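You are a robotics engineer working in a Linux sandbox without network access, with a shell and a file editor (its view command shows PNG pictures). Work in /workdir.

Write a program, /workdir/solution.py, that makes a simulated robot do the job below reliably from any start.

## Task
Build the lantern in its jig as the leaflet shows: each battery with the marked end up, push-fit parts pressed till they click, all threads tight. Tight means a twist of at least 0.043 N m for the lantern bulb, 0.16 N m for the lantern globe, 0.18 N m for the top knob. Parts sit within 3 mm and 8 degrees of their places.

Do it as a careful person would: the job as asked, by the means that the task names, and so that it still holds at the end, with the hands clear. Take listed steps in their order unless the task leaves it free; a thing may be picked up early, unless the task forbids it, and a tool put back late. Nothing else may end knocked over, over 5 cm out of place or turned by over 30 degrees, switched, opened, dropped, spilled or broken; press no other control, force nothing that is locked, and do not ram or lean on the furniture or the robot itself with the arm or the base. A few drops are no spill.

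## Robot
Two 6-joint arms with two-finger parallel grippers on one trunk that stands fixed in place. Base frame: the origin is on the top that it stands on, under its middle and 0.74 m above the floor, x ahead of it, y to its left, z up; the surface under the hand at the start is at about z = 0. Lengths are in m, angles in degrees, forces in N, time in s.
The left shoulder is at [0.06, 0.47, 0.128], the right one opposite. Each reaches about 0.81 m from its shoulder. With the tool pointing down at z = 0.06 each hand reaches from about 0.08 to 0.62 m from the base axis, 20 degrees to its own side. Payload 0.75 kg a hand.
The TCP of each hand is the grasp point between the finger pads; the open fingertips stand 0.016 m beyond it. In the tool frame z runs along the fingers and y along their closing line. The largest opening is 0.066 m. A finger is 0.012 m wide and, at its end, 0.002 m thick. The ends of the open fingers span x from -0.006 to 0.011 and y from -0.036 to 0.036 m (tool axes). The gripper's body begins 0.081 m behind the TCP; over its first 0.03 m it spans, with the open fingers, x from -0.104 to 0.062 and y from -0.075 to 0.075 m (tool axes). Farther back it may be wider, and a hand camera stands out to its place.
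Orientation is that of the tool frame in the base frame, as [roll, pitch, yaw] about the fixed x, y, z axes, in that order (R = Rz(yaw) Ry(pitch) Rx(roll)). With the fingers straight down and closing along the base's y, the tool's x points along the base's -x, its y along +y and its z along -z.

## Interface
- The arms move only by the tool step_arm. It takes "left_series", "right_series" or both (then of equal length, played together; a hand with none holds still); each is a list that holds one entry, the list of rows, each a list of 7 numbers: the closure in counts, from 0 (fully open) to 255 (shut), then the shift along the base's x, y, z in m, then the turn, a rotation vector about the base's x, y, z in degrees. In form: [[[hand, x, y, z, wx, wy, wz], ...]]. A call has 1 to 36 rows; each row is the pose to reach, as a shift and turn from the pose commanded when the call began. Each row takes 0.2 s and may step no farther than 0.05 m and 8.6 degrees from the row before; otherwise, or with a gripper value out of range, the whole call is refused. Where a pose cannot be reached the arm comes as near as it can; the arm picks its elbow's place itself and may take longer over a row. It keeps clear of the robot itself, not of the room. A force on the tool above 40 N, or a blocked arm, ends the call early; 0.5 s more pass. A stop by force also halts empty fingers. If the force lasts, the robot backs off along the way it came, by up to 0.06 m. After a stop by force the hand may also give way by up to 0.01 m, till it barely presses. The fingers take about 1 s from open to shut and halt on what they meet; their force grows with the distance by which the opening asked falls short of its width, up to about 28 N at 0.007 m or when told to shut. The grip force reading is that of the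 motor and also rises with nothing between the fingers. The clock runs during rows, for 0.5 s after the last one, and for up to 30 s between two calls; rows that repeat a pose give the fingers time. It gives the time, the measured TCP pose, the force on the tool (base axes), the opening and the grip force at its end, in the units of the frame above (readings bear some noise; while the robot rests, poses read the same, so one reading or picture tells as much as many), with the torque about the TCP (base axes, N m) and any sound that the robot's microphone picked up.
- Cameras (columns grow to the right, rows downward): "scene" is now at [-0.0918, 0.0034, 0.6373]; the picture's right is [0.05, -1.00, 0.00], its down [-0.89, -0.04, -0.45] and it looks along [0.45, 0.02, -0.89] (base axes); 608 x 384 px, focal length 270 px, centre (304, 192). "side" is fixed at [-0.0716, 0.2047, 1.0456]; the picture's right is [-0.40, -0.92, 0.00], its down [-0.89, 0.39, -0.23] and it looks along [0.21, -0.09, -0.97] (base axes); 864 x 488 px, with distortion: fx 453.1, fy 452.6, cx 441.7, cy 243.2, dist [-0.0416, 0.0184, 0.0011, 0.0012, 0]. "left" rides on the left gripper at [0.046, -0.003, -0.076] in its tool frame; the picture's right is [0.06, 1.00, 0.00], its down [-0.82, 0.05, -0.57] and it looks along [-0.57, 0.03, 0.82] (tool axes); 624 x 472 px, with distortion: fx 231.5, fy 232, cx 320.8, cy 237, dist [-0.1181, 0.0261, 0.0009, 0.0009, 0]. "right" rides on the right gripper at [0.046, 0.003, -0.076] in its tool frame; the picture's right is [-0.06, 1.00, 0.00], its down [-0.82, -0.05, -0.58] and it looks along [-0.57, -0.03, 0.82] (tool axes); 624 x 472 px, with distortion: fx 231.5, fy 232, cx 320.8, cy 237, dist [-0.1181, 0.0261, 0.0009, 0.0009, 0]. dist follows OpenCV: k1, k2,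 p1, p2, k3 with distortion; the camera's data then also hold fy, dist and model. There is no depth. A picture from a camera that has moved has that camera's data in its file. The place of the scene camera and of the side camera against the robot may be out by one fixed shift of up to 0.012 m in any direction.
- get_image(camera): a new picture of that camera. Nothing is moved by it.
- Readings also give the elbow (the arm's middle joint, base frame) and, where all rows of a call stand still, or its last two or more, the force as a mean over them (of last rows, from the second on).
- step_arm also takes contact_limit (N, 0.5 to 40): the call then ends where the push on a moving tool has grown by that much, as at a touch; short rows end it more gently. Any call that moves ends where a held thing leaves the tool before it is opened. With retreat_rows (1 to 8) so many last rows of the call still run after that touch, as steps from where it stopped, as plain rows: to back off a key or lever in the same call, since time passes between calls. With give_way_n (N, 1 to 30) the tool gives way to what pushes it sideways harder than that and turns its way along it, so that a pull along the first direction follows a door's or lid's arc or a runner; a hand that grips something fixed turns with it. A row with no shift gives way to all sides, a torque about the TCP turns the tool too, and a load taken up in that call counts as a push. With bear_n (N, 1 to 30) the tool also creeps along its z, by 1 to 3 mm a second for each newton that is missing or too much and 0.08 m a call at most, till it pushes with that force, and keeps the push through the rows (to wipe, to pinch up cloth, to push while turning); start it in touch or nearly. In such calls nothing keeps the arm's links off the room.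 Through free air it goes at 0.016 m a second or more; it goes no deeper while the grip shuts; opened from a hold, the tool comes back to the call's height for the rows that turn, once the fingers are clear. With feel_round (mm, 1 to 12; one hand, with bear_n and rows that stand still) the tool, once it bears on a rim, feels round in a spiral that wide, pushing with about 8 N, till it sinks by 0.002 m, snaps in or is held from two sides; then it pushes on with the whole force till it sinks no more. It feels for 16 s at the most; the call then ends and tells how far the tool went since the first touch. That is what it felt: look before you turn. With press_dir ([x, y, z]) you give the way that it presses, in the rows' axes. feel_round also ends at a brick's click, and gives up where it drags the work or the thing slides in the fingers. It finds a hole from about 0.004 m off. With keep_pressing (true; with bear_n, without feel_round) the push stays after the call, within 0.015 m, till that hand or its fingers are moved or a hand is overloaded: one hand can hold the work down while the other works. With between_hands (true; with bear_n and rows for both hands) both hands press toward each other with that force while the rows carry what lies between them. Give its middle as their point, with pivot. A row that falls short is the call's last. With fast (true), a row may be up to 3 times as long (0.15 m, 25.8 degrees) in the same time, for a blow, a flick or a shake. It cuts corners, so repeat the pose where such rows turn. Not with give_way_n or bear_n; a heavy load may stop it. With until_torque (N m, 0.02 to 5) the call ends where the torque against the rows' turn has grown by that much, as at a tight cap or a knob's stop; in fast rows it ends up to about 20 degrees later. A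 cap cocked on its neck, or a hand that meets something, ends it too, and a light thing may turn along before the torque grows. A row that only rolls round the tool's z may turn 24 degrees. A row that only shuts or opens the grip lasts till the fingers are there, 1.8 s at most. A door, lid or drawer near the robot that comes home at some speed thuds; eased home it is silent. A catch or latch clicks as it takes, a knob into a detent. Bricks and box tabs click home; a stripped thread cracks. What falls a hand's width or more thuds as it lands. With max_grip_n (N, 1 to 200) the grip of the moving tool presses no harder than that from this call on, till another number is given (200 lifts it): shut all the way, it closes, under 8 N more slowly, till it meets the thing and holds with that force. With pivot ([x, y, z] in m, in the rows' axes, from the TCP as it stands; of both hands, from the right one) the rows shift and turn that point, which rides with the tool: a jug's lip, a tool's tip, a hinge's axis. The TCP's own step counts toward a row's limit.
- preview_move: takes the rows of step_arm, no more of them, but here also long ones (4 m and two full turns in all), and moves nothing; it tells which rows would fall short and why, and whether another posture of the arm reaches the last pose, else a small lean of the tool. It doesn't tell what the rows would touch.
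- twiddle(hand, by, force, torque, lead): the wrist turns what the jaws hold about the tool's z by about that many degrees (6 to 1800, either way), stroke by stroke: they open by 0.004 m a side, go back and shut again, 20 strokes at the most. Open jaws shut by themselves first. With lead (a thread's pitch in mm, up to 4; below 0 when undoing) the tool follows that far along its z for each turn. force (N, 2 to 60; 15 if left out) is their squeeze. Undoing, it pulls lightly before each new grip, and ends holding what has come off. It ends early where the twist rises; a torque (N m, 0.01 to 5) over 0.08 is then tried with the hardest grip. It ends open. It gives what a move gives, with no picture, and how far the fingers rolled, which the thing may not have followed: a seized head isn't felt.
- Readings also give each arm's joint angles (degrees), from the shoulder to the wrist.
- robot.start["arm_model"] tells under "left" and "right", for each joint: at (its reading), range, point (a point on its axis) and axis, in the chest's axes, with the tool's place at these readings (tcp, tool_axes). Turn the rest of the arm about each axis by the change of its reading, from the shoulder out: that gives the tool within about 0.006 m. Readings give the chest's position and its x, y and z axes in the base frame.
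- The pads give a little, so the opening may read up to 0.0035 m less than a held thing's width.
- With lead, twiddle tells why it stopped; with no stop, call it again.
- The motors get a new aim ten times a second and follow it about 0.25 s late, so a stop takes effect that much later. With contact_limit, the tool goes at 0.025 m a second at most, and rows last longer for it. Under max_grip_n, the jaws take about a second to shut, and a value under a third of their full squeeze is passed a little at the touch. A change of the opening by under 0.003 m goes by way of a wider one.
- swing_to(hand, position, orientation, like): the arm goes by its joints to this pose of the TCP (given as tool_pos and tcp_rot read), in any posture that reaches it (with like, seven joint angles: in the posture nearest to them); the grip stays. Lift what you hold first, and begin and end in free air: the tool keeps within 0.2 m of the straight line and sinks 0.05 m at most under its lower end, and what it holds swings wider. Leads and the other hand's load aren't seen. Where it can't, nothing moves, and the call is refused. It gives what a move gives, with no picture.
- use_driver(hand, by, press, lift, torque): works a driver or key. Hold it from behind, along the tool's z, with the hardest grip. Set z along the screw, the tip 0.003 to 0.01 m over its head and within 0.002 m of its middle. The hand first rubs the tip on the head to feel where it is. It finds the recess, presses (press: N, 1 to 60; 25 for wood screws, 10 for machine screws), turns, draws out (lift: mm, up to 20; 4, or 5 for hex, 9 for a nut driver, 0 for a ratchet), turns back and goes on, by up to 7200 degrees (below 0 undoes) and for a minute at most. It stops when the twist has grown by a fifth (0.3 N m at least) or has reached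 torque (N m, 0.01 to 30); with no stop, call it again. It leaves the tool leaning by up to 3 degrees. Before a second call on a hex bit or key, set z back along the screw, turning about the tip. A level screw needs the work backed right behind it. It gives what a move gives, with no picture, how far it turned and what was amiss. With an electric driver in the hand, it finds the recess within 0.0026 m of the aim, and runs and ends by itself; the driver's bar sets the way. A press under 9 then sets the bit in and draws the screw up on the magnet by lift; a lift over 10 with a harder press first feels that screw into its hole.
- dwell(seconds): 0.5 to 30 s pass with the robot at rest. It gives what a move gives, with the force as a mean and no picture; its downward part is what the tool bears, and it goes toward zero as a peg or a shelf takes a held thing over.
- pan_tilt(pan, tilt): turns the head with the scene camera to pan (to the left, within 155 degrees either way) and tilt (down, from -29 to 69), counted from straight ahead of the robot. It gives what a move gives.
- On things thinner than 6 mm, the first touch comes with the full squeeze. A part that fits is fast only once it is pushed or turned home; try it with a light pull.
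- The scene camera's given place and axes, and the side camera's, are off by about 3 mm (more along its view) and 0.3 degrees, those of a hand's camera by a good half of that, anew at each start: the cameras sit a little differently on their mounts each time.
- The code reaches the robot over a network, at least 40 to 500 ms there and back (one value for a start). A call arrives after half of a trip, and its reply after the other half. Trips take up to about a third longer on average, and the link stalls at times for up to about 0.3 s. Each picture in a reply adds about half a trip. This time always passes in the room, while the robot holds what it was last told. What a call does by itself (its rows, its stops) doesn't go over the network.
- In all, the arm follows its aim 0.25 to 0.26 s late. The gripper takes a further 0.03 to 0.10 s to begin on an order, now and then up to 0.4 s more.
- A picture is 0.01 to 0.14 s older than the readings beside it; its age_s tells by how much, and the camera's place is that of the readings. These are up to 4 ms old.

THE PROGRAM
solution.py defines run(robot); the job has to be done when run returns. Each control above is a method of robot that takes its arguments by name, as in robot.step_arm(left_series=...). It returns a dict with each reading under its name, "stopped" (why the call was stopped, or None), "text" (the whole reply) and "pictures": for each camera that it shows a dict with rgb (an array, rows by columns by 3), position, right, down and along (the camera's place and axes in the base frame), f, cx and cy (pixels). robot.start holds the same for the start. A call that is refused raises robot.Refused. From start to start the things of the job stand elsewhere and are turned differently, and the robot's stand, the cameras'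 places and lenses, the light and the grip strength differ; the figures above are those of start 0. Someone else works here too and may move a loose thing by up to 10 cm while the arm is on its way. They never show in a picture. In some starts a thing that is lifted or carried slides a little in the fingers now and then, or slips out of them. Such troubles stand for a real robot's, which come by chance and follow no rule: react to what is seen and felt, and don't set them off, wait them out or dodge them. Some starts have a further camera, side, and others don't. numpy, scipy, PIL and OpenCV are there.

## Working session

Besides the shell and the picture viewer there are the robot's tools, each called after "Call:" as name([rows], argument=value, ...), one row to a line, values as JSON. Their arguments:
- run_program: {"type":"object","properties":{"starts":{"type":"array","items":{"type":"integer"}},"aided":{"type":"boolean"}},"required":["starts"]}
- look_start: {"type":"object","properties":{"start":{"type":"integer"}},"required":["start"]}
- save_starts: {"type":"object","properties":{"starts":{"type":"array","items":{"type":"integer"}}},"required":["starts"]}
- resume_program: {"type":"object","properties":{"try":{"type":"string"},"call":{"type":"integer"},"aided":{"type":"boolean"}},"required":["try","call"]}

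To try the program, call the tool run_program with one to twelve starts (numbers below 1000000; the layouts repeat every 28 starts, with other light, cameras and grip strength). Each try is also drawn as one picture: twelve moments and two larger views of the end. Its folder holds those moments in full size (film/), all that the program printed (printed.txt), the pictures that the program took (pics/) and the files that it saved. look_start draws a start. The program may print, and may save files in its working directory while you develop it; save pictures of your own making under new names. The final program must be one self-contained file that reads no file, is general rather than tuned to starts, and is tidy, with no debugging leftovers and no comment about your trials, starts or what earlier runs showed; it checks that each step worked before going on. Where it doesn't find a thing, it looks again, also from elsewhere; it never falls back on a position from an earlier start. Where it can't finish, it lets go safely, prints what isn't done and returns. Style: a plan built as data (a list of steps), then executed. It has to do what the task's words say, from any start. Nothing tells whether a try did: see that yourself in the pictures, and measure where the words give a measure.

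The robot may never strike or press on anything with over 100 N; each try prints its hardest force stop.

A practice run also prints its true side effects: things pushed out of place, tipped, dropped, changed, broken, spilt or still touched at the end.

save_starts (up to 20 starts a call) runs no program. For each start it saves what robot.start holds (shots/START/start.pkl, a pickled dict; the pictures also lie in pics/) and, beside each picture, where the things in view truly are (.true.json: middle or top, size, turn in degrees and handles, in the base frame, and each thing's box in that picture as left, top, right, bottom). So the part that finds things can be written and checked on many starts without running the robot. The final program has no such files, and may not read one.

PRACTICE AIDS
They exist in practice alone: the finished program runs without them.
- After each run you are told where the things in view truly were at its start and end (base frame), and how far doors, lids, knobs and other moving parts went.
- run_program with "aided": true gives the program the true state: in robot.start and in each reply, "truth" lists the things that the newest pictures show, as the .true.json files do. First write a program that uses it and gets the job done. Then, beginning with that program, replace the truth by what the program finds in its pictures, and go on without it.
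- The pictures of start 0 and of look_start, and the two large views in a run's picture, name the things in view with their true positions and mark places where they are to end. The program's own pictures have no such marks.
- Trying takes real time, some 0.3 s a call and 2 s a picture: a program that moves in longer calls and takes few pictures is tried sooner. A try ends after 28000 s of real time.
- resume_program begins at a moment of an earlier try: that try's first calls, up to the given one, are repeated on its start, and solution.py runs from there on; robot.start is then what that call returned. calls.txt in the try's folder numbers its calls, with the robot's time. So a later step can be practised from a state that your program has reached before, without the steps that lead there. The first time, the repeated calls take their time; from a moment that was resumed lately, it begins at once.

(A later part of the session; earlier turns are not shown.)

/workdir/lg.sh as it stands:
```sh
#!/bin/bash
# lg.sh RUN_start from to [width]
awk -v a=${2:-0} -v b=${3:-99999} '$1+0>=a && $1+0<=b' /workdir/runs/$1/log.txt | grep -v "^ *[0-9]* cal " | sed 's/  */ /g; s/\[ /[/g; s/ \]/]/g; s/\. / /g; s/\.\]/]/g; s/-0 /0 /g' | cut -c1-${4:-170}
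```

Call:
run_program(starts=[22,23,24,25,26,27,1,3,4], aided=true)

```text
start 22: the program ran to its end; ended at 1318 s after 845 calls; force stops 0; side effects: none; picture: runs/041_start22/film.png
truly, at the start (base frame, m): large battery middle [0.241, 0.127, 0.031], turned 172.0 degrees; large battery middle [0.199, 0.531, 0.031], turned 68.0 degrees; large battery middle [0.273, 0.442, 0.031], turned -64.0 degrees; large battery middle [0.346, 0.465, 0.031], turned -83.0 degrees; contact disc middle [0.061, 0.328, 0.008], turned 8.0 degrees; reflector cone middle [0.169, 0.149, 0.014], turned -80.0 degrees; diffuser tube middle [0.48, 0.233, 0.024], turned 152.0 degrees; globe gasket middle [0.225, 0.276, 0.004], turned 78.0 degrees; lantern hood middle [0.443, 0.521, 0.009], turned -95.0 degrees; sealing washer middle [0.12, -0.02, 0.004], turned -162.0 degrees; battery cover middle [0.397, 0.362, 0.045], turned -88.0 degrees; switch button middle [0.243, -0.003, 0.008], turned 65.0 degrees; lantern bulb middle [0.474, 0.182, 0.019], turned 15.0 degrees; lantern globe middle [0.592, -0.065, 0.062], turned 39.0 degrees; guard bar middle [0.398, 0.035, 0.058], turned -103.0 degrees; guard bar middle [0.388, -0.009, 0.058], turned -103.0 degrees
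truly, at the end (base frame, m): large battery middle [0.322, 0.191, 0.041], turned -34.0 degrees; large battery middle [0.321, 0.238, 0.041], turned 2.0 degrees; large battery middle [0.367, 0.238, 0.041], turned 124.0 degrees; large battery middle [0.368, 0.193, 0.041], turned -124.0 degrees; contact disc middle [0.344, 0.215, 0.079], turned 86.0 degrees; reflector cone middle [0.345, 0.215, 0.107], turned -60.0 degrees; diffuser tube middle [0.344, 0.215, 0.144], turned 107.0 degrees; globe gasket middle [0.344, 0.215, 0.097], turned 78.0 degrees; lantern hood middle [0.344, 0.215, 0.198], turned 89.0 degrees; sealing washer middle [0.344, 0.215, 0.211], turned -178.0 degrees; battery cover middle [0.345, 0.215, 0.084], turned -90.0 degrees; switch button middle [0.302, 0.215, 0.101], turned 136.0 degrees; lantern bulb middle [0.345, 0.215, 0.135], turned -138.0 degrees; lantern globe middle [0.345, 0.215, 0.163], turned 121.0 degrees; guard bar middle [0.302, 0.172, 0.145], turned -45.0 degrees; guard bar middle [0.302, 0.258, 0.145], turned -90.0 degrees
727 knob: the fingers closed to 34 mm on the knob
739 knob: the fingers closed to 34 mm on the knob
744 knob: the fingers closed to 34 mm on the knob
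748 knob: the fingers closed to 35 mm on the knob
766 knob: the fingers closed to 34 mm on the knob
773 knob: the fingers closed to 36 mm on the knob
845 steps done 20 clock 1318 real 2026 cpu 156

start 23: the program ran to its end; ended at 1513 s after 865 calls; force stops 0; side effects: none; picture: runs/041_start23/film.png
truly, at the start (base frame, m): large battery middle [0.241, 0.3, 0.031], turned 67.0 degrees; large battery middle [0.094, 0.303, 0.031], turned -20.0 degrees; large battery middle [0.313, 0.267, 0.031], turned 143.0 degrees; large battery middle [0.379, 0.36, 0.031], turned 38.0 degrees; contact disc middle [0.205, 0.388, 0.008], turned 14.0 degrees; reflector cone middle [0.446, -0.265, 0.014], turned 24.0 degrees; diffuser tube middle [0.234, 0.052, 0.024], turned -38.0 degrees; globe gasket middle [0.218, -0.209, 0.004], turned 115.0 degrees; lantern hood middle [0.543, 0.432, 0.009], turned 133.0 degrees; sealing washer middle [0.509, -0.136, 0.004], turned -152.0 degrees; battery cover middle [0.437, 0.255, 0.045], turned -7.0 degrees; switch button middle [0.386, -0.272, 0.008], turned -29.0 degrees; lantern bulb middle [0.582, -0.171, 0.019], turned 139.0 degrees; lantern globe middle [0.103, 0.06, 0.062], turned -125.0 degrees; guard bar middle [0.389, -0.05, 0.058], turned -118.0 degrees; guard bar middle [0.368, -0.089, 0.058], turned -118.0 degrees
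truly, at the end (base frame, m): large battery middle [0.322, 0.138, 0.041], turned 63.0 degrees; large battery middle [0.367, 0.092, 0.041], turned 28.0 degrees; large battery middle [0.322, 0.092, 0.041], turned 147.0 degrees; large battery middle [0.368, 0.138, 0.041], turned -23.0 degrees; contact disc middle [0.345, 0.115, 0.079], turned -62.0 degrees; reflector cone middle [0.344, 0.115, 0.107], turned 176.0 degrees; diffuser tube middle [0.344, 0.115, 0.144], turned -38.0 degrees; globe gasket middle [0.345, 0.115, 0.097], turned 162.0 degrees; lantern hood middle [0.345, 0.115, 0.198], turned -91.0 degrees; sealing washer middle [0.344, 0.115, 0.211], turned 143.0 degrees; battery cover middle [0.345, 0.115, 0.084], turned -90.0 degrees; switch button middle [0.302, 0.115, 0.101], turned 114.0 degrees; lantern bulb middle [0.345, 0.115, 0.135], turned 61.0 degrees; lantern globe middle [0.345, 0.115, 0.163], turned 178.0 degrees; guard bar middle [0.388, 0.072, 0.145], turned 149.0 degrees; guard bar middle [0.302, 0.158, 0.145], turned -121.0 degrees
177 battery: the battery cannot be set down as it lies in the hand
799 knob: the fingers closed to 37 mm on the knob
865 steps done 20 clock 1513 real 2294 cpu 193

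start 24: the program ran to its end; ended at 3025 s after 2597 calls; force stops 1, the hardest at 50 N; side effects: lt tub was pushed out of place; picture: runs/041_start24/film.png
truly, at the start (base frame, m): large battery middle [0.114, 0.148, 0.031], turned 129.0 degrees; large battery middle [0.136, 0.213, 0.031], turned -172.0 degrees; large battery middle [0.493, 0.176, 0.031], turned 40.0 degrees; large battery middle [0.334, 0.289, 0.031], turned 76.0 degrees; contact disc middle [0.222, 0.367, 0.008], turned 112.0 degrees; reflector cone middle [0.25, -0.02, 0.014], turned -90.0 degrees; diffuser tube middle [0.35, -0.103, 0.024], turned 120.0 degrees; globe gasket middle [0.14, 0.0, 0.004], turned 68.0 degrees; lantern hood middle [0.516, 0.446, 0.009], turned 23.0 degrees; sealing washer middle [0.347, -0.193, 0.004], turned 141.0 degrees; battery cover middle [0.433, 0.289, 0.045], turned -84.0 degrees; switch button middle [0.303, -0.104, 0.008], turned -71.0 degrees; lantern bulb middle [0.236, 0.095, 0.019], turned 60.0 degrees; lantern globe middle [0.447, 0.052, 0.062], turned 89.0 degrees; guard bar middle [0.428, -0.061, 0.058], turned -89.0 degrees; guard bar middle [0.429, -0.106, 0.058], turned -89.0 degrees
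truly, at the end (base frame, m): large battery middle [0.367, 0.094, 0.036], turned 97.0 degrees; large battery middle [0.208, 0.305, 0.058], turned -140.0 degrees; large battery middle [0.321, 0.092, 0.036], turned 116.0 degrees; large battery middle [0.367, 0.141, 0.036], turned -141.0 degrees; contact disc middle [0.348, 0.11, 0.074], turned 11.0 degrees; reflector cone middle [0.262, -0.014, 0.014], turned -108.0 degrees; diffuser tube middle [0.35, -0.103, 0.024], turned 120.0 degrees; globe gasket middle [0.141, -0.003, 0.004], turned 67.0 degrees; lantern hood middle [0.516, 0.446, 0.009], turned 23.0 degrees; sealing washer middle [0.347, -0.193, 0.004], turned 141.0 degrees; battery cover middle [0.423, 0.298, 0.045], turned -83.0 degrees; switch button middle [0.303, -0.104, 0.008], turned -71.0 degrees; lantern bulb middle [0.236, 0.095, 0.019], turned 60.0 degrees; lantern globe middle [0.447, 0.052, 0.062], turned 89.0 degrees; guard bar middle [0.428, -0.061, 0.058], turned -89.0 degrees; guard bar middle [0.429, -0.106, 0.058], turned -89.0 degrees
159 battery: the battery meets something on its way down
246 battery: the battery meets something on its way down
252 battery: the left hand meets something
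255 battery: the battery does not lie in the hand as it should
258 battery: the battery does not lie in the hand as it should
294 battery: the battery does not lie in the hand as it should
298 battery: the battery cannot be set down as it lies in the hand
358 battery: let go in its seat and not seen anywhere else
373 battery: the left arm was stopped in row 23 (left hand): the force on the tool passed its limit at 50 N (the readings are from after the stop); the commanded pose is now the measured one
376 battery: the battery does not lie in the hand as it should
379 battery: the battery does not lie in the hand as it should
527 battery: let go in its seat and not seen anywhere else
575 disc: let go in its seat and not seen anywhere else
673 cover: the cover meets something on its way down
781 cover: the cover meets something on its way down
899 cover: the cover meets something on its way down
1009 cover: the cover meets something on its way down
1117 cover: the cover meets something on its way down
1229 cover: the cover meets something on its way down
1340 cover: the cover meets something on its way down
1452 cover: the cover meets something on its way down
1567 cover: the cover meets something on its way down
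1688 cover: the cover meets something on its way down
1798 cover: the cover meets something on its way down
1909 cover: the cover meets something on its way down
2015 cover: the cover meets something on its way down
2138 cover: the cover meets something on its way down
2245 cover: the cover meets something on its way down
2360 cover: the cover meets something on its way down
2471 cover: the cover meets something on its way down
2584 cover: the cover meets something on its way down
2596 Stopped: the cover could not be fitted
2597 steps done 5 clock 3025 real 4014 cpu 334

start 25: the program ran to its end; ended at 1359 s after 1040 calls; force stops 0; side effects: none; picture: runs/041_start25/film.png
truly, at the start (base frame, m): large battery middle [0.185, 0.105, 0.031], turned -83.0 degrees; large battery middle [0.18, 0.346, 0.031], turned -31.0 degrees; large battery middle [0.224, 0.204, 0.031], turned 20.0 degrees; large battery middle [0.551, 0.469, 0.031], turned 119.0 degrees; contact disc middle [0.28, 0.392, 0.008], turned -97.0 degrees; reflector cone middle [0.102, 0.116, 0.014], turned -124.0 degrees; diffuser tube middle [0.423, -0.221, 0.024], turned 16.0 degrees; globe gasket middle [0.227, -0.19, 0.004], turned -130.0 degrees; lantern hood middle [0.407, 0.507, 0.009], turned -173.0 degrees; sealing washer middle [0.334, -0.15, 0.004], turned 168.0 degrees; battery cover middle [0.431, 0.338, 0.045], turned -79.0 degrees; switch button middle [0.493, 0.18, 0.008], turned -18.0 degrees; lantern bulb middle [0.224, -0.103, 0.019], turned 92.0 degrees; lantern globe middle [0.276, -0.005, 0.062], turned 126.0 degrees; guard bar middle [0.415, -0.01, 0.058], turned -90.0 degrees; guard bar middle [0.415, -0.055, 0.058], turned -90.0 degrees
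truly, at the end (base frame, m): large battery middle [0.322, 0.142, 0.041], turned 162.0 degrees; large battery middle [0.368, 0.143, 0.041], turned -32.0 degrees; large battery middle [0.322, 0.189, 0.041], turned 34.0 degrees; large battery middle [0.368, 0.189, 0.041], turned -30.0 degrees; contact disc middle [0.345, 0.166, 0.079], turned -59.0 degrees; reflector cone middle [0.345, 0.166, 0.107], turned -114.0 degrees; diffuser tube middle [0.344, 0.166, 0.144], turned 105.0 degrees; globe gasket middle [0.344, 0.166, 0.097], turned -88.0 degrees; lantern hood middle [0.345, 0.165, 0.198], turned 89.0 degrees; battery cover middle [0.345, 0.165, 0.084], turned -90.0 degrees; switch button middle [0.302, 0.166, 0.101], turned 66.0 degrees; lantern bulb middle [0.345, 0.165, 0.135], turned -117.0 degrees; lantern globe middle [0.345, 0.165, 0.163], turned 139.0 degrees; guard bar middle [0.301, 0.123, 0.145], turned -106.0 degrees; guard bar middle [0.302, 0.209, 0.145], turned -76.0 degrees; guard bar middle [0.387, 0.122, 0.145], turned -1.0 degrees
1040 steps done 20 clock 1358 real 2175 cpu 182

start 26: the program ran to its end; ended at 1150 s after 789 calls; force stops 0; side effects: none; picture: runs/041_start26/film.png
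truly, at the start (base frame, m): large battery middle [0.134, 0.245, 0.031], turned 90.0 degrees; large battery middle [0.072, 0.336, 0.031], turned 12.0 degrees; large battery middle [0.475, 0.091, 0.031], turned -94.0 degrees; large battery middle [0.322, 0.386, 0.031], turned -101.0 degrees; contact disc middle [0.24, 0.313, 0.008], turned -173.0 degrees; reflector cone middle [0.217, 0.148, 0.014], turned 136.0 degrees; diffuser tube middle [0.274, -0.08, 0.024], turned 81.0 degrees; globe gasket middle [0.609, -0.171, 0.004], turned -35.0 degrees; lantern hood middle [0.499, 0.446, 0.009], turned -85.0 degrees; sealing washer middle [0.334, -0.279, 0.004], turned 15.0 degrees; battery cover middle [0.438, 0.278, 0.045], turned -89.0 degrees; switch button middle [0.302, -0.182, 0.008], turned 90.0 degrees; lantern bulb middle [0.468, 0.032, 0.019], turned -46.0 degrees; lantern globe middle [0.163, -0.032, 0.062], turned 132.0 degrees; guard bar middle [0.413, -0.041, 0.058], turned -93.0 degrees; guard bar middle [0.411, -0.086, 0.058], turned -93.0 degrees
truly, at the end (base frame, m): large battery middle [0.368, 0.092, 0.041], turned 118.0 degrees; large battery middle [0.368, 0.139, 0.041], turned -56.0 degrees; large battery middle [0.322, 0.092, 0.041], turned 52.0 degrees; large battery middle [0.321, 0.138, 0.041], turned -137.0 degrees; contact disc middle [0.345, 0.115, 0.079], turned 118.0 degrees; reflector cone middle [0.344, 0.115, 0.107], turned -104.0 degrees; diffuser tube middle [0.345, 0.115, 0.144], turned 113.0 degrees; globe gasket middle [0.345, 0.115, 0.097], turned -36.0 degrees; lantern hood middle [0.345, 0.115, 0.198], turned 90.0 degrees; sealing washer middle [0.345, 0.115, 0.211], turned 145.0 degrees; battery cover middle [0.345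, 0.115, 0.084], turned -90.0 degrees; switch button middle [0.302, 0.115, 0.101], turned 120.0 degrees; lantern bulb middle [0.345, 0.115, 0.135], turned -165.0 degrees; lantern globe middle [0.345, 0.115, 0.163], turned 166.0 degrees; guard bar middle [0.302, 0.158, 0.145], turned -75.0 degrees; guard bar middle [0.388, 0.072, 0.145], turned -31.0 degrees
666 knob: the fingers closed to 34 mm on the knob
676 knob: the fingers closed to 34 mm on the knob
716 knob: the fingers closed to 34 mm on the knob
723 knob: the fingers closed to 34 mm on the knob
789 steps done 20 clock 1150 real 1889 cpu 155

start 27: the program ran to its end; ended at 1281 s after 892 calls; force stops 0; side effects: none; picture: runs/041_start27/film.png
truly, at the start (base frame, m): large battery middle [0.134, 0.135, 0.031], turned -9.0 degrees; large battery middle [0.294, 0.287, 0.031], turned 21.0 degrees; large battery middle [0.486, 0.121, 0.031], turned -105.0 degrees; large battery middle [0.284, 0.23, 0.031], turned 82.0 degrees; contact disc middle [0.221, 0.452, 0.008], turned 81.0 degrees; reflector cone middle [0.178, -0.185, 0.014], turned -90.0 degrees; diffuser tube middle [0.2, 0.154, 0.024], turned -6.0 degrees; globe gasket middle [0.223, -0.051, 0.004], turned 125.0 degrees; lantern hood middle [0.443, 0.433, 0.009], turned 74.0 degrees; sealing washer middle [0.321, -0.129, 0.004], turned -154.0 degrees; battery cover middle [0.449, 0.261, 0.045], turned -89.0 degrees; switch button middle [0.295, -0.205, 0.008], turned -150.0 degrees; lantern bulb middle [0.369, -0.026, 0.019], turned 78.0 degrees; lantern globe middle [0.475, -0.272, 0.062], turned -91.0 degrees; guard bar middle [0.415, -0.06, 0.058], turned -90.0 degrees; guard bar middle [0.415, -0.105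, 0.058], turned -90.0 degrees
truly, at the end (base frame, m): large battery middle [0.322, 0.139, 0.041], turned 12.0 degrees; large battery middle [0.368, 0.138, 0.041], turned 79.0 degrees; large battery middle [0.322, 0.092, 0.041], turned 49.0 degrees; large battery middle [0.367, 0.092, 0.041], turned 79.0 degrees; contact disc middle [0.344, 0.116, 0.079], turned 95.0 degrees; reflector cone middle [0.344, 0.116, 0.107], turned -60.0 degrees; diffuser tube middle [0.345, 0.115, 0.144], turned 5.0 degrees; globe gasket middle [0.344, 0.116, 0.097], turned 145.0 degrees; lantern hood middle [0.345, 0.115, 0.198], turned -90.0 degrees; sealing washer middle [0.345, 0.115, 0.211], turned -146.0 degrees; battery cover middle [0.345, 0.115, 0.084], turned -90.0 degrees; switch button middle [0.302, 0.116, 0.101], turned -47.0 degrees; lantern bulb middle [0.345, 0.115, 0.135], turned -147.0 degrees; lantern globe middle [0.345, 0.116, 0.163], turned -26.0 degrees; guard bar middle [0.301, 0.073, 0.145], turned -90.0 degrees; guard bar middle [0.302, 0.159, 0.145], turned -74.0 degrees
892 steps done 20 clock 1281 real 2161 cpu 184

start 1: the program ran to its end; ended at 1450 s after 975 calls; force stops 0; side effects: none; picture: runs/041_start1/film.png
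truly, at the start (base frame, m): large battery middle [0.159, 0.267, 0.031], turned -146.0 degrees; large battery middle [-0.013, 0.291, 0.031], turned 32.0 degrees; large battery middle [0.253, 0.245, 0.031], turned -98.0 degrees; large battery middle [0.221, 0.328, 0.031], turned 99.0 degrees; contact disc middle [0.35, 0.455, 0.008], turned 10.0 degrees; reflector cone middle [0.156, -0.162, 0.014], turned -8.0 degrees; diffuser tube middle [0.261, -0.243, 0.024], turned 19.0 degrees; globe gasket middle [0.429, 0.123, 0.004], turned 95.0 degrees; lantern hood middle [0.486, 0.415, 0.009], turned -173.0 degrees; sealing washer middle [0.142, -0.036, 0.004], turned 17.0 degrees; battery cover middle [0.362, 0.269, 0.045], turned 77.0 degrees; switch button middle [0.45, -0.252, 0.008], turned 126.0 degrees; lantern bulb middle [0.198, -0.002, 0.019], turned 124.0 degrees; lantern globe middle [0.136, 0.161, 0.062], turned 61.0 degrees; guard bar middle [0.356, -0.045, 0.058], turned -84.0 degrees; guard bar middle [0.36, -0.09, 0.058], turned -84.0 degrees
truly, at the end (base frame, m): large battery middle [0.272, 0.092, 0.041], turned -173.0 degrees; large battery middle [0.317, 0.092, 0.041], turned 85.0 degrees; large battery middle [0.272, 0.138, 0.041], turned -35.0 degrees; large battery middle [0.318, 0.138, 0.041], turned -52.0 degrees; contact disc middle [0.295, 0.115, 0.079], turned -92.0 degrees; reflector cone middle [0.295, 0.115, 0.107], turned 96.0 degrees; diffuser tube middle [0.295, 0.115, 0.144], turned 22.0 degrees; globe gasket middle [0.295, 0.115, 0.097], turned 156.0 degrees; lantern hood middle [0.295, 0.115, 0.198], turned 90.0 degrees; sealing washer middle [0.296, 0.115, 0.211], turned 46.0 degrees; battery cover middle [0.295, 0.115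, 0.084], turned -90.0 degrees; switch button middle [0.252, 0.115, 0.101], turned -49.0 degrees; lantern bulb middle [0.295, 0.115, 0.135], turned -56.0 degrees; lantern globe middle [0.295, 0.115, 0.163], turned 76.0 degrees; guard bar middle [0.252, 0.072, 0.145], turned -75.0 degrees; guard bar middle [0.252, 0.158, 0.145], turned -75.0 degrees
826 knob: the fingers closed to 36 mm on the knob
871 knob: the fingers closed to 33 mm on the knob
902 knob: the fingers closed to 37 mm on the knob
975 steps done 20 clock 1450 real 2361 cpu 206

start 3: the program ran to its end; ended at 1378 s after 894 calls; force stops 0; side effects: none; picture: runs/041_start3/film.png
truly, at the start (base frame, m): large battery middle [0.21, 0.232, 0.031], turned -51.0 degrees; large battery middle [0.182, 0.416, 0.031], turned -66.0 degrees; large battery middle [0.405, 0.185, 0.031], turned 161.0 degrees; large battery middle [0.18, 0.297, 0.031], turned -101.0 degrees; contact disc middle [0.1, 0.121, 0.008], turned 175.0 degrees; reflector cone middle [0.42, 0.106, 0.014], turned -31.0 degrees; diffuser tube middle [0.283, -0.305, 0.024], turned -80.0 degrees; globe gasket middle [0.264, -0.065, 0.004], turned 55.0 degrees; lantern hood middle [0.493, 0.43, 0.009], turned -31.0 degrees; sealing washer middle [0.1, 0.023, 0.004], turned -91.0 degrees; battery cover middle [0.304, 0.339, 0.045], turned -91.0 degrees; switch button middle [0.327, -0.249, 0.008], turned -11.0 degrees; lantern bulb middle [0.455, 0.027, 0.019], turned -134.0 degrees; lantern globe middle [0.157, -0.125, 0.062], turned -90.0 degrees; guard bar middle [0.376, -0.063, 0.058], turned -91.0 degrees; guard bar middle [0.376, -0.108, 0.058], turned -91.0 degrees
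truly, at the end (base frame, m): large battery middle [0.314, 0.092, 0.044], turned -49.0 degrees; large battery middle [0.267, 0.092, 0.049], turned -70.0 degrees; large battery middle [0.267, 0.138, 0.049], turned 139.0 degrees; large battery middle [0.314, 0.138, 0.044], turned 31.0 degrees; contact disc middle [0.295, 0.115, 0.085], turned 147.0 degrees; reflector cone middle [0.299, 0.115, 0.112], turned -91.0 degrees; diffuser tube middle [0.303, 0.115, 0.15], turned 91.0 degrees; globe gasket middle [0.298, 0.116, 0.103], turned 87.0 degrees; lantern hood middle [0.308, 0.116, 0.203], turned -89.0 degrees; sealing washer middle [0.31, 0.116, 0.216], turned -13.0 degrees; battery cover middle [0.296, 0.115, 0.089], turned -90.0 degrees; switch button middle [0.255, 0.115, 0.111], turned 54.0 degrees; lantern bulb middle [0.301, 0.115, 0.14], turned 32.0 degrees; lantern globe middle [0.305, 0.115, 0.169], turned -59.0 degrees; guard bar middle [0.26, 0.158, 0.156], turned -90.0 degrees; guard bar middle [0.345, 0.159, 0.146], turned -75.0 degrees
894 steps done 20 clock 1378 real 2300 cpu 200

start 4: the program ran to its end; ended at 1289 s after 947 calls; force stops 0; side effects: none; picture: runs/041_start4/film.png
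truly, at the start (base frame, m): large battery middle [0.195, 0.134, 0.031], turned -16.0 degrees; large battery middle [0.192, 0.229, 0.031], turned -29.0 degrees; large battery middle [0.323, 0.246, 0.031], turned -49.0 degrees; large battery middle [0.201, 0.302, 0.031], turned -66.0 degrees; contact disc middle [0.256, 0.452, 0.008], turned 26.0 degrees; reflector cone middle [0.49, 0.096, 0.014], turned 44.0 degrees; diffuser tube middle [0.43, -0.271, 0.024], turned 99.0 degrees; globe gasket middle [0.151, -0.031, 0.004], turned 143.0 degrees; lantern hood middle [0.432, 0.409, 0.009], turned 175.0 degrees; sealing washer middle [0.155, -0.153, 0.004], turned 136.0 degrees; battery cover middle [0.424, 0.261, 0.045], turned -88.0 degrees; switch button middle [0.58, -0.214, 0.008], turned 71.0 degrees; lantern bulb middle [0.234, -0.084, 0.009], turned 100.0 degrees; lantern globe middle [0.336, -0.072, 0.062], turned 54.0 degrees; guard bar middle [0.423, -0.065, 0.058], turned -89.0 degrees; guard bar middle [0.424, -0.11, 0.058], turned -89.0 degrees
truly, at the end (base frame, m): large battery middle [0.367, 0.092, 0.041], turned 11.0 degrees; large battery middle [0.322, 0.093, 0.041], turned 160.0 degrees; large battery middle [0.322, 0.139, 0.041], turned -58.0 degrees; large battery middle [0.368, 0.138, 0.041], turned 3.0 degrees; contact disc middle [0.345, 0.116, 0.079], turned -74.0 degrees; reflector cone middle [0.344, 0.116, 0.107], turned 71.0 degrees; diffuser tube middle [0.345, 0.115, 0.144], turned -178.0 degrees; globe gasket middle [0.344, 0.116, 0.097], turned 178.0 degrees; lantern hood middle [0.344, 0.116, 0.198], turned 90.0 degrees; sealing washer middle [0.344, 0.116, 0.211], turned 164.0 degrees; battery cover middle [0.345, 0.116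, 0.084], turned -90.0 degrees; switch button middle [0.302, 0.115, 0.101], turned -176.0 degrees; lantern bulb middle [0.345, 0.116, 0.135], turned 104.0 degrees; lantern globe middle [0.345, 0.116, 0.163], turned 109.0 degrees; guard bar middle [0.302, 0.072, 0.145], turned -90.0 degrees; guard bar middle [0.301, 0.158, 0.145], turned -77.0 degrees
162 battery: the battery meets something on its way down
947 steps done 20 clock 1289 real 2132 cpu 206
```

```bash
cd /workdir && ./lg.sh 041_start24 60 262 190 | grep -v "look_at\|best " | head -90
```

```text
 62 missing []
 62 == STEP 0 battery clock 135 real 325 cpu 62
 62 LEG battery left hold 0 lean 0 cost 1.5 [340 288 -0] t0 y-33 -> SEAT cpu 3
 64 sighted battery True [-0.1 -0.2 -0.5][-0.1 -0.1 -0.1] a0.96/70
 71 hold [-0.9 0.4 0.6] [0.3 0.6 0] a0.97/59 w 31.7
 74 hold [-0.7 0.3 0.4] [1.3 2.6 0] a0.86/54 w 31.7
 74 base [-0.4 0.2 0][0 0 0.3] a0.91/97 seen [-0.1 0 0.8]
 76 aligned [-0.1 -0.3 38.7] F [-2.9 3.3 -3.7]
 81 lower True [0.2 -0.6 0.7] lags -1.7:0N -0.4:2N 0.8:5N 1.2:2N 2.0:2N 
 84 base [0.1 -0.3 -0][0 0 -0.2] a0.99/199 seen [0.4 -0.7 0.1]
 84 confirm True [0.6 -0.3 -1.1][-0.1 0 0] a1.00/56
 84 == STEP 1 battery clock 189 real 390 cpu 66
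 84 LEG battery left hold 0 lean 0 cost 1.5 [140 214 -0] t0 y-72 -> SEAT cpu 2
 86 sighted battery True [-0.2 -0.3 -0.4][-0.1 -0.1 -0.7] a1.00/69
 94 hold [0.1 0.3 0.2] [0.1 0.1 -0] a0.79/58 a0.79/57 a0.67/59 a0.63/57 w 31.5
 98 hold [-0.3 0.6 1.2] [-1.1 -2.6 -0] a0.84/62 a0.75/54 a0.56/55 a0.46/55 w 31.5
 98 base [0.3 0 0][0 0 -0.1] a0.84/316 seen [0 -0.3 0.2]
 103 aligned [0.4 -0.4 39.3] F [3.4 -3.3 0.1]
 106 lower False [3.1 -2.2 33] lags 0.4:10N 4.3:13N 6.3:16N 
 108 hold [-0.9 0.5 1.1] [0.4 0.2 -0] a0.83/59 a0.42/62 a0.56/62 a0.51/58 w 31.5
 108 base [0 0.1 0][0 0 -0] a0.90/305 seen [0.1 -0.3 0.3]
 110 aligned [-0.1 0.3 38.6] F [-1.8 3.4 -3.4]
 113 lower False [1.7 -1.5 33.4] lags 0.4:7N 5.1:13N 7.3:12N 
 115 hold [-1.1 0.5 0.9] [0.5 1.6 -0] a0.74/56 a0.46/58 a0.50/63 a0.50/60 w 31.5
 115 base [0 -0.1 0][0 0 -0] a0.86/309 seen [-0.2 -0.2 0.1]
 118 aligned [-0.2 0 39.7] F [0 -0.6 -1.9]
 121 lower False [2 -1.3 34.1] lags -0.0:6N 4.7:8N 6.9:12N 
 123 hold [-1 0.4 0.8] [0 2.5 -0] a0.72/54 a0.52/57 a0.54/61 a0.53/56 w 31.5
 123 base [0 -0.1 -0][0 0 0.1] a0.88/310 seen [-0.2 -0.2 -0]
 127 aligned [0.4 0.4 39] F [5.9 -7.6 -1.3]
 130 lower False [2.7 -1.8 32.8] lags 0.5:4N 4.5:14N 6.2:14N 
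 132 hold [0.8 -0.3 -1.3] [-0.5 1.5 -0] a0.58/52 a0.43/55 a0.43/57 a0.46/55 w 31.5
 132 base [0.1 0 -0][0 0 -0] a0.84/318 seen [-0.1 -0.2 -0]
 133 aligned [0.1 -0.5 38.6] F [-5.4 5.2 -2.2]
 135 lower False [-0.3 -1.9 34.8] lags 1.4:12N 6.3:15N 
 137 hold [-2.4 0.3 2] [-0.3 11.6 0] SLID a0.50/52 a0.40/55 a0.45/54 a0.49/55 a0.87/44 a0.82/44 w 31.5
 137 base [0 0 0][0 0 0] a0.93/302 seen [-0.1 -0.1 0.2]
 139 aligned [-0.1 -0.5 39.2] F [-5.3 5.7 -2.4]
 142 lower False [1.6 -0.7 33.1] lags -0.2:2N 4.4:8N 6.4:13N 
 144 hold [-2.5 0.3 1.9] [-0.1 13.8 -0] a0.72/44 a0.68/44 a0.58/50 a0.46/50 w 31.5
 144 base [0 -0.1 -0][0 0 0] a0.93/245 seen [0 -0.3 -0.2]
 148 aligned [0 0.3 40] F [-5.2 5.1 -3.2]
 151 lower False [0.7 -2.2 33.8] lags 0.2:0N 4.0:12N 6.3:15N 
 153 hold [-2.6 0.3 1.8] [0.2 15 -0] a0.79/43 a0.51/51 a0.63/51 a0.55/51 w 31.5
 153 base [-0.1 0.1 -0][0 0 0] a0.98/234 seen [-0.1 0 -0.1]
 155 aligned [-0.1 0.6 38.8] F [-2.1 2.8 -3.3]
 158 lower False [1.4 -2.1 32.6] lags 1.0:0N 4.4:8N 6.3:10N 
 159 PRINT battery: the battery meets something on its way down
 160 REFUGE [140 214 -0] t0 y-73
 162 hold [-2.1 0.1 -0.3] [1.5 17.5 -0.2] a0.47/46 a0.49/49 a0.56/50 a0.36/52 a0.56/49 a0.59/48 w 31.5
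 166 aligned [-1.4 0.8 3] F [-0.9 4.2 -2.6]
 168 lower True [0.7 -1.4 0.6] lags 0.1:11N 2.6:8N 
 171 sighted battery True [-1 4.2 -0.2][0 0 -0] a0.93/70
 171 LEG battery left hold 1 lean 15 cost 1.7 [139 218 -1] t0 y-73 -> SEAT cpu 1
 173 sighted battery True [0 0.3 -0.2][0 -0.1 0] a0.94/70
 182 hold [-0.4 0.3 -0.9] [0 0.1 0] a0.74/45 a0.68/48 a0.73/51 a0.69/51 w 31.5
 187 hold [-1.1 0.4 0.7] [-1.5 -1.8 0.4] a0.72/47 a0.62/45 a0.48/51 a0.48/52 w 31.5
 187 base [-0.1 0 -0][0 0 0] a0.95/246 seen [-0.1 -0.1 -0.1]
 189 aligned [-0.3 -0.4 39.7] F [2.3 -2.8 -1.1]
 192 lower False [1 -1 34.7] lags 0.3:3N 5.3:7N 7.5:11N 
 194 hold [-1.7 0.3 1.2] [0 -0.4 0] a0.70/45 a0.45/54 a0.54/53 a0.45/53 w 31.5
 194 base [0.1 -0.1 0][0 0 0] a0.91/251 seen [0 -0.2 0.1]
 195 aligned [-0.1 0.7 38.1] F [5.7 -6 -1.7]
 198 lower False [2.3 -1.6 33.5] lags 1.4:7N 5.8:12N 7.9:12N 
 200 hold [-2.2 0.3 1.3] [-0.4 3.8 0.1] a0.82/47 a0.67/51 a0.65/51 a0.53/51 w 31.5
 200 base [0 0.1 -0][0 0 -0] a0.99/230 seen [0 -0.1 -0.1]
 202 aligned [0.2 -0.2 40.1] F [-4.5 4.3 -1.9]
 205 lower False [2.1 -1.5 34.2] lags 0.0:2N 4.3:9N 6.6:10N 
 207 hold [-2.3 0.3 1.4] [-0.5 4.8 0.1] a0.76/46 a0.66/51 a0.67/52 a0.55/56 w 31.5
 207 base [0 0.1 0][0 0 -0] a0.93/230 seen [0.1 -0.2 0.3]
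 210 aligned [-0.5 -0.1 38.4] F [2.9 -3.7 1.1]
 212 lower False [4.7 -3.9 31.7] lags 0.5:4N 13.2:13N 
 214 hold [1.8 0.3 -1.8] [0.4 -1.7 -0.1] a0.59/46 a0.60/49 a0.69/49 a0.68/59 w 31.5
 214 base [0 0 -0][0 0 0] a0.89/239 seen [-0.1 0 -0.2]
 217 aligned [0.2 0 38.4] F [5.9 -6.8 -1.8]
 220 lower False [0.9 -2.7 33.9] lags 1.3:7N 6.0:11N 8.0:12N 
 222 hold [1.4 0.4 -2.5] [0.8 -1.8 -0.2] a0.44/48 a0.39/54 a0.64/51 a0.36/54 a0.49/55 a0.55/49 w 31.5
 222 base [0.1 -0.2 0][0 0 -0] a0.90/249 seen [0 -0.2 0.2]
 224 aligned [-0.2 -0.1 38.7] F [-3.1 2.7 -3.9]
 227 lower False [3.2 -1 33.5] lags 1.2:3N 5.7:11N 7.4:14N 
 229 hold [1.9 0.7 -1.6] [1.7 -0.9 -0.4] a0.50/52 a0.36/52 a0.42/51 a0.40/57 w 31.5
 229 base [-0.3 0.5 0][0 0 -0] a0.87/252 seen [-0.3 0.4 -0]
 235 aligned [-0.4 -0.4 39.4] F [2.5 -1.2 -3.3]
 238 lower False [3 -2.7 33.5] lags 0.3:9N 4.5:14N 6.7:16N 
 240 hold [1.7 -0.3 -2.8] [-1.1 0.3 0.3] a0.50/50 a0.51/51 a0.61/50 a0.46/51 w 31.5
 240 base [0 0.3 0][0 0 0] a0.96/230 seen [-0.1 0.2 0.1]
 243 aligned [-0.1 0.7 38] F [-5.2 5.2 -3.2]
 245 lower False [3 -2.1 24.4] lags 0.7:8N 6.5:11N 
 246 PRINT battery: the battery meets something on its way down
 248 REFUGE [139 218 -1] t0 y-73
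```

View /workdir/runs/041_start24/film.png

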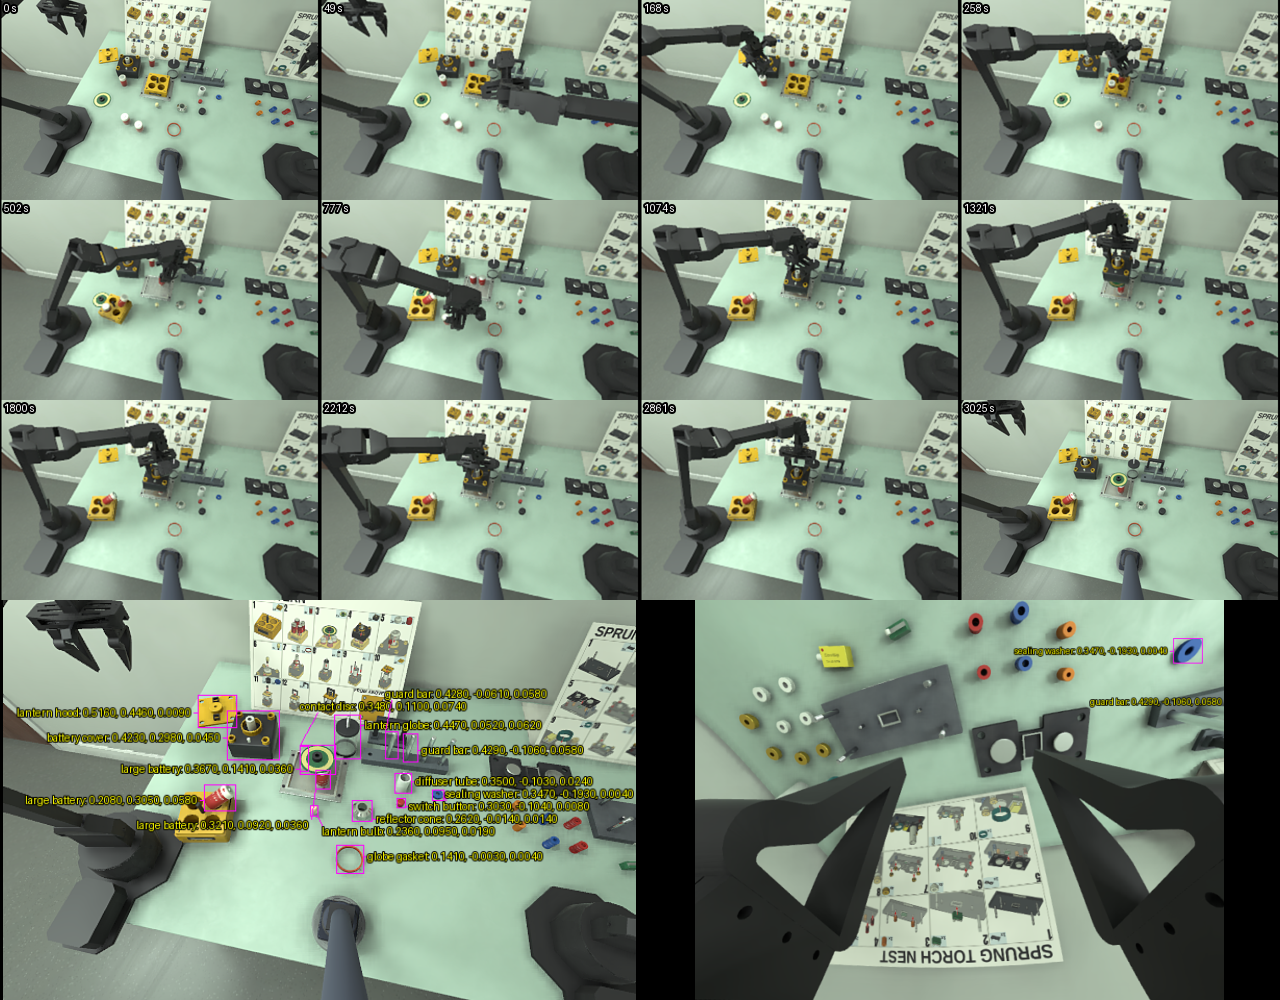

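```bash
cd /workdir && cat geo0.py | sed -n '12,60p' | cut -c1-200; cat src/e_fit.py
```

```text
def draw(view,items,scale=3,box=None,flip=True):
    im=np.ascontiguousarray(cv2.resize(view.smooth.astype(np.uint8)[...,::-1],None,fx=scale,fy=scale,interpolation=cv2.INTER_CUBIC))
    for px,col in items:
        for u,v in px: cv2.circle(im,(int(((u+.5)*scale-.5)*16),int(((v+.5)*scale-.5)*16)),20,col,-1,cv2.LINE_AA,4)
    if box is not None:
        b=(np.array(box)*scale).astype(int); im=cv2.getRectSubPix(im,(int(b[2]-b[0]),int(b[3]-b[1])),(float(b[0]+b[2])/2,float(b[1]+b[3])/2))
    return im[::-1,::-1] if flip else im
def sheet(ims,cols,name='v/a.png'):
    h=max(i.shape[0] for i in ims); w=max(i.shape[1] for i in ims)
    ims=[np.pad(i,((0,h-i.shape[0]),(0,w-i.shape[1]),(0,0))) for i in ims]
    while len(ims)%cols: ims.append(ims[0]*0)
    cv2.imwrite('/workdir/'+name,np.vstack([np.hstack(ims[i:i+cols]) for i in range(0,len(ims),cols)]))
from scipy.optimize import least_squares
def fit_one(view,body,others=(),reaches=(8,5,3,2),shift=30,prior=(0.02,0.1)):
    """move the body only (6 dof)"""
    b0=body.where.copy()
    if shift:
        e=Edges(view,body,others); s,sc=e.best_shift(shift)
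        c=apply(body.where,e.points.mean(0)); px=view.project(c); d=np.linalg.norm(c-view.eye)
        Rr=swing(view.rays(px),view.rays(px+s))
        body.where=pose(view.eye)@pose(rot=Rr)@pose(-view.eye)@body.where
    b0=body.where.copy()
    for reach in reaches:
        e=Edges(view,body,others); off,w=e.search(reach); tgt=e.pixels+off[:,None]*e.normals
        def f(x):
            T=nudged(b0,x); return np.r_[w*((view.project(apply(T,e.points))-tgt)*e.normals).sum(1),x[:3]/prior[0],x[3:]/prior[1]]
        s=least_squares(f,gap(b0,body.where),loss='cauchy',f_scale=reach/5,x_scale=[1e-3]*3+[1e-2]*3)
        body.where=nudged(b0,s.x)
    return e,tgt,w,s.fun[:-6]
def geofit(fn,P,free,views,poses,others,reaches=(5,3,2,2),fixrot=None,verbose=True):
    """fn(P)->solids ; poses per view are free"""
    P=dict(P)
    for reach in reaches:
        H=np.zeros((len(free)+6*len(views),)*2); obs=[]
        for k,v in enumerate(views):
            b=Body(fn(P),poses[k]); full=b.edges(v.eye)[0]
            e=Edges(v,b,others[k]); off,w=e.search(reach); tgt=e.pixels+off[:,None]*e.normals
            idx=[np.argmin(((full-p)**2).sum(1)) for p in e.points]
            dP=[]
            for n in free:
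                Q=dict(P); Q[n]+=0.01; dP.append((Body(fn(Q),poses[k]).edges(v.eye)[0][idx]-e.points)/0.01)
            obs.append((e,tgt,w,np.array(dP)))
        x=np.zeros(len(H))
        for it in range(6):
            H[:]=0; g=np.zeros(len(H)); allr=[]
            for k,(v,(e,tgt,w,dP)) in enumerate(zip(views,obs)):
                ii=np.r_[np.arange(len(free)),len(free)+6*k+np.arange(6)]
                def f(y): return ((v.project(apply(nudged(poses[k],y[-6:]),e.points+np.tensordot(y[:-6],dP,1)))-tgt)*e.normals).sum(1)
                y=x[ii]; r=f(y); J=np.array([(f(y+1e-6*np.eye(len(y))[j])-r)/1e-6 for j in range(len(y))]).T

# ---------------------------------------------------------------- fitting shapes to pictures

def spread(mm, degrees):
    """A covariance of a pose from its standard deviations (one or three numbers each)."""
    return np.diag(np.r_[np.ones(3) * mm * MM, np.radians(np.ones(3) * degrees)] ** 2)


def level_spread(where, mm, degrees):
    """The same for a body at a pose, with the deviations given along and about the base's axes."""
    return carried(spread(mm, degrees), pose(rot=where[:3, :3]))


def carried(cov, rel):
    """A pose covariance seen from a frame that lies at rel in the original one."""
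    rot, lever = rel[:3, :3].T, np.cross(rel[:3, 3], np.eye(3))
    move = np.block([[rot, rot @ lever], [np.zeros((3, 3)), rot]])
    return move @ cov @ move.T


class Sighting:
    """The edges of a body as found in one view."""

    def __init__(self, view, body, others, reach):
        self.view, self.reach = view, reach
        self.edges = Edges(view, body, others)
        self.count = len(self.edges)
        if self.count:
            offset, self.clear = self.edges.search(reach)
            self.found = self.edges.pixels + offset[:, None] * self.edges.normals

    def misses(self, where):
        return ((self.view.project(apply(where, self.edges.points)) - self.found) * self.edges.normals).sum(axis=1)

    def equations(self, where):
        """Normal equations of the robust fit, for a step in the body's own axes."""
        if not self.count:
            return np.zeros((6, 6)), np.zeros(6)
        miss = self.misses(where)
        slopes = np.array([(self.misses(nudged(where, 1e-6 * step)) - miss) / 1e-6 for step in np.eye(6)])
        weight = self.clear * self.edges.trust / (1 + (miss / (0.25 * self.reach)) ** 2) / 0.6 ** 2
        return (slopes * weight) @ slopes.T, slopes @ (weight * miss)

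    def agreement(self, where):
        """The share of the visible outline that the picture confirms."""
        if not self.count:
            return 0.0
        return float(np.average(self.clear * (np.abs(self.misses(where)) < 1.0), weights=self.edges.trust))


class Fit:
    """The pose of a body from one or more views, starting at body.where with covariance prior.

    Each view may be off by its own doubt; others are bodies that may hide this one.
    """

    def __init__(self, body, views, prior, others=(), start=None, reaches=(6, 4, 2.5, 2)):
        count = len(views) + 1
        steps = np.zeros((count, 6))
        steps[0] = 0 if start is None else gap(body.where, start)
        stiffness = np.zeros((6 * count, 6 * count))
        stiffness[:6, :6] = np.linalg.inv(prior)
        for i, view in enumerate(views, 1):
            doubt = carried(view.doubt, inverse(view.where) @ body.where) + spread(0.05, 0.05)
            stiffness[6 * i:6 * i + 6, 6 * i:6 * i + 6] = np.linalg.inv(doubt)
        for reach in reaches:
            self.sightings = [Sighting(view, Body(body.solids, nudged(body.where, steps[0] + steps[i])), others, reach)
                              for i, view in enumerate(views, 1)]
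            for _ in range(3):
                lhs, rhs = stiffness.copy(), stiffness @ steps.ravel()
                for i, sighting in enumerate(self.sightings, 1):
                    h, g = sighting.equations(nudged(body.where, steps[0] + steps[i]))
                    both = np.r_[0:6, 6 * i:6 * i + 6]
                    lhs[np.ix_(both, both)] += np.tile(h, (2, 2))
                    rhs[both] += np.tile(g, 2)
                steps -= np.linalg.solve(lhs, rhs).reshape(count, 6)
        self.step = steps[0]
        self.where = nudged(body.where, steps[0])
        self.cov = np.linalg.inv(lhs)[:6, :6]
        self.seen_at = [nudged(body.where, steps[0] + own) for own in steps[1:]]
        self.agreements = [s.agreement(w) for s, w in zip(self.sightings, self.seen_at)]
        self.count = sum(s.count for s in self.sightings)
        self.support = sum(a * s.count for a, s in zip(self.agreements, self.sightings))
        self.agreement = self.support / max(self.count, 1)


def best_fit(fits):
    """The first of some fits, unless a later one leaves far less unexplained."""
    first = fits[0]
    better = [fit for fit in fits if fit.support > first.support and 1 - fit.agreement < min(0.6 * (1 - first.agreement), 0.5)]
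    return max(better, key=lambda fit: fit.agreement, default=first)


def swung_to_match(view, body, reach, others=()):
    """The body's pose, swung about the camera by up to so many pixels to where its outline fits best."""
    edges = Edges(view, body, others)
    if len(edges) < 8:
        return body.where
    pixel = view.project(apply(body.where, edges.points.mean(axis=0)))
    rot = swing(view.rays(pixel), view.rays(pixel + edges.best_shift(reach)))
    return pose(view.eye, rot) @ pose(-view.eye) @ body.where
```

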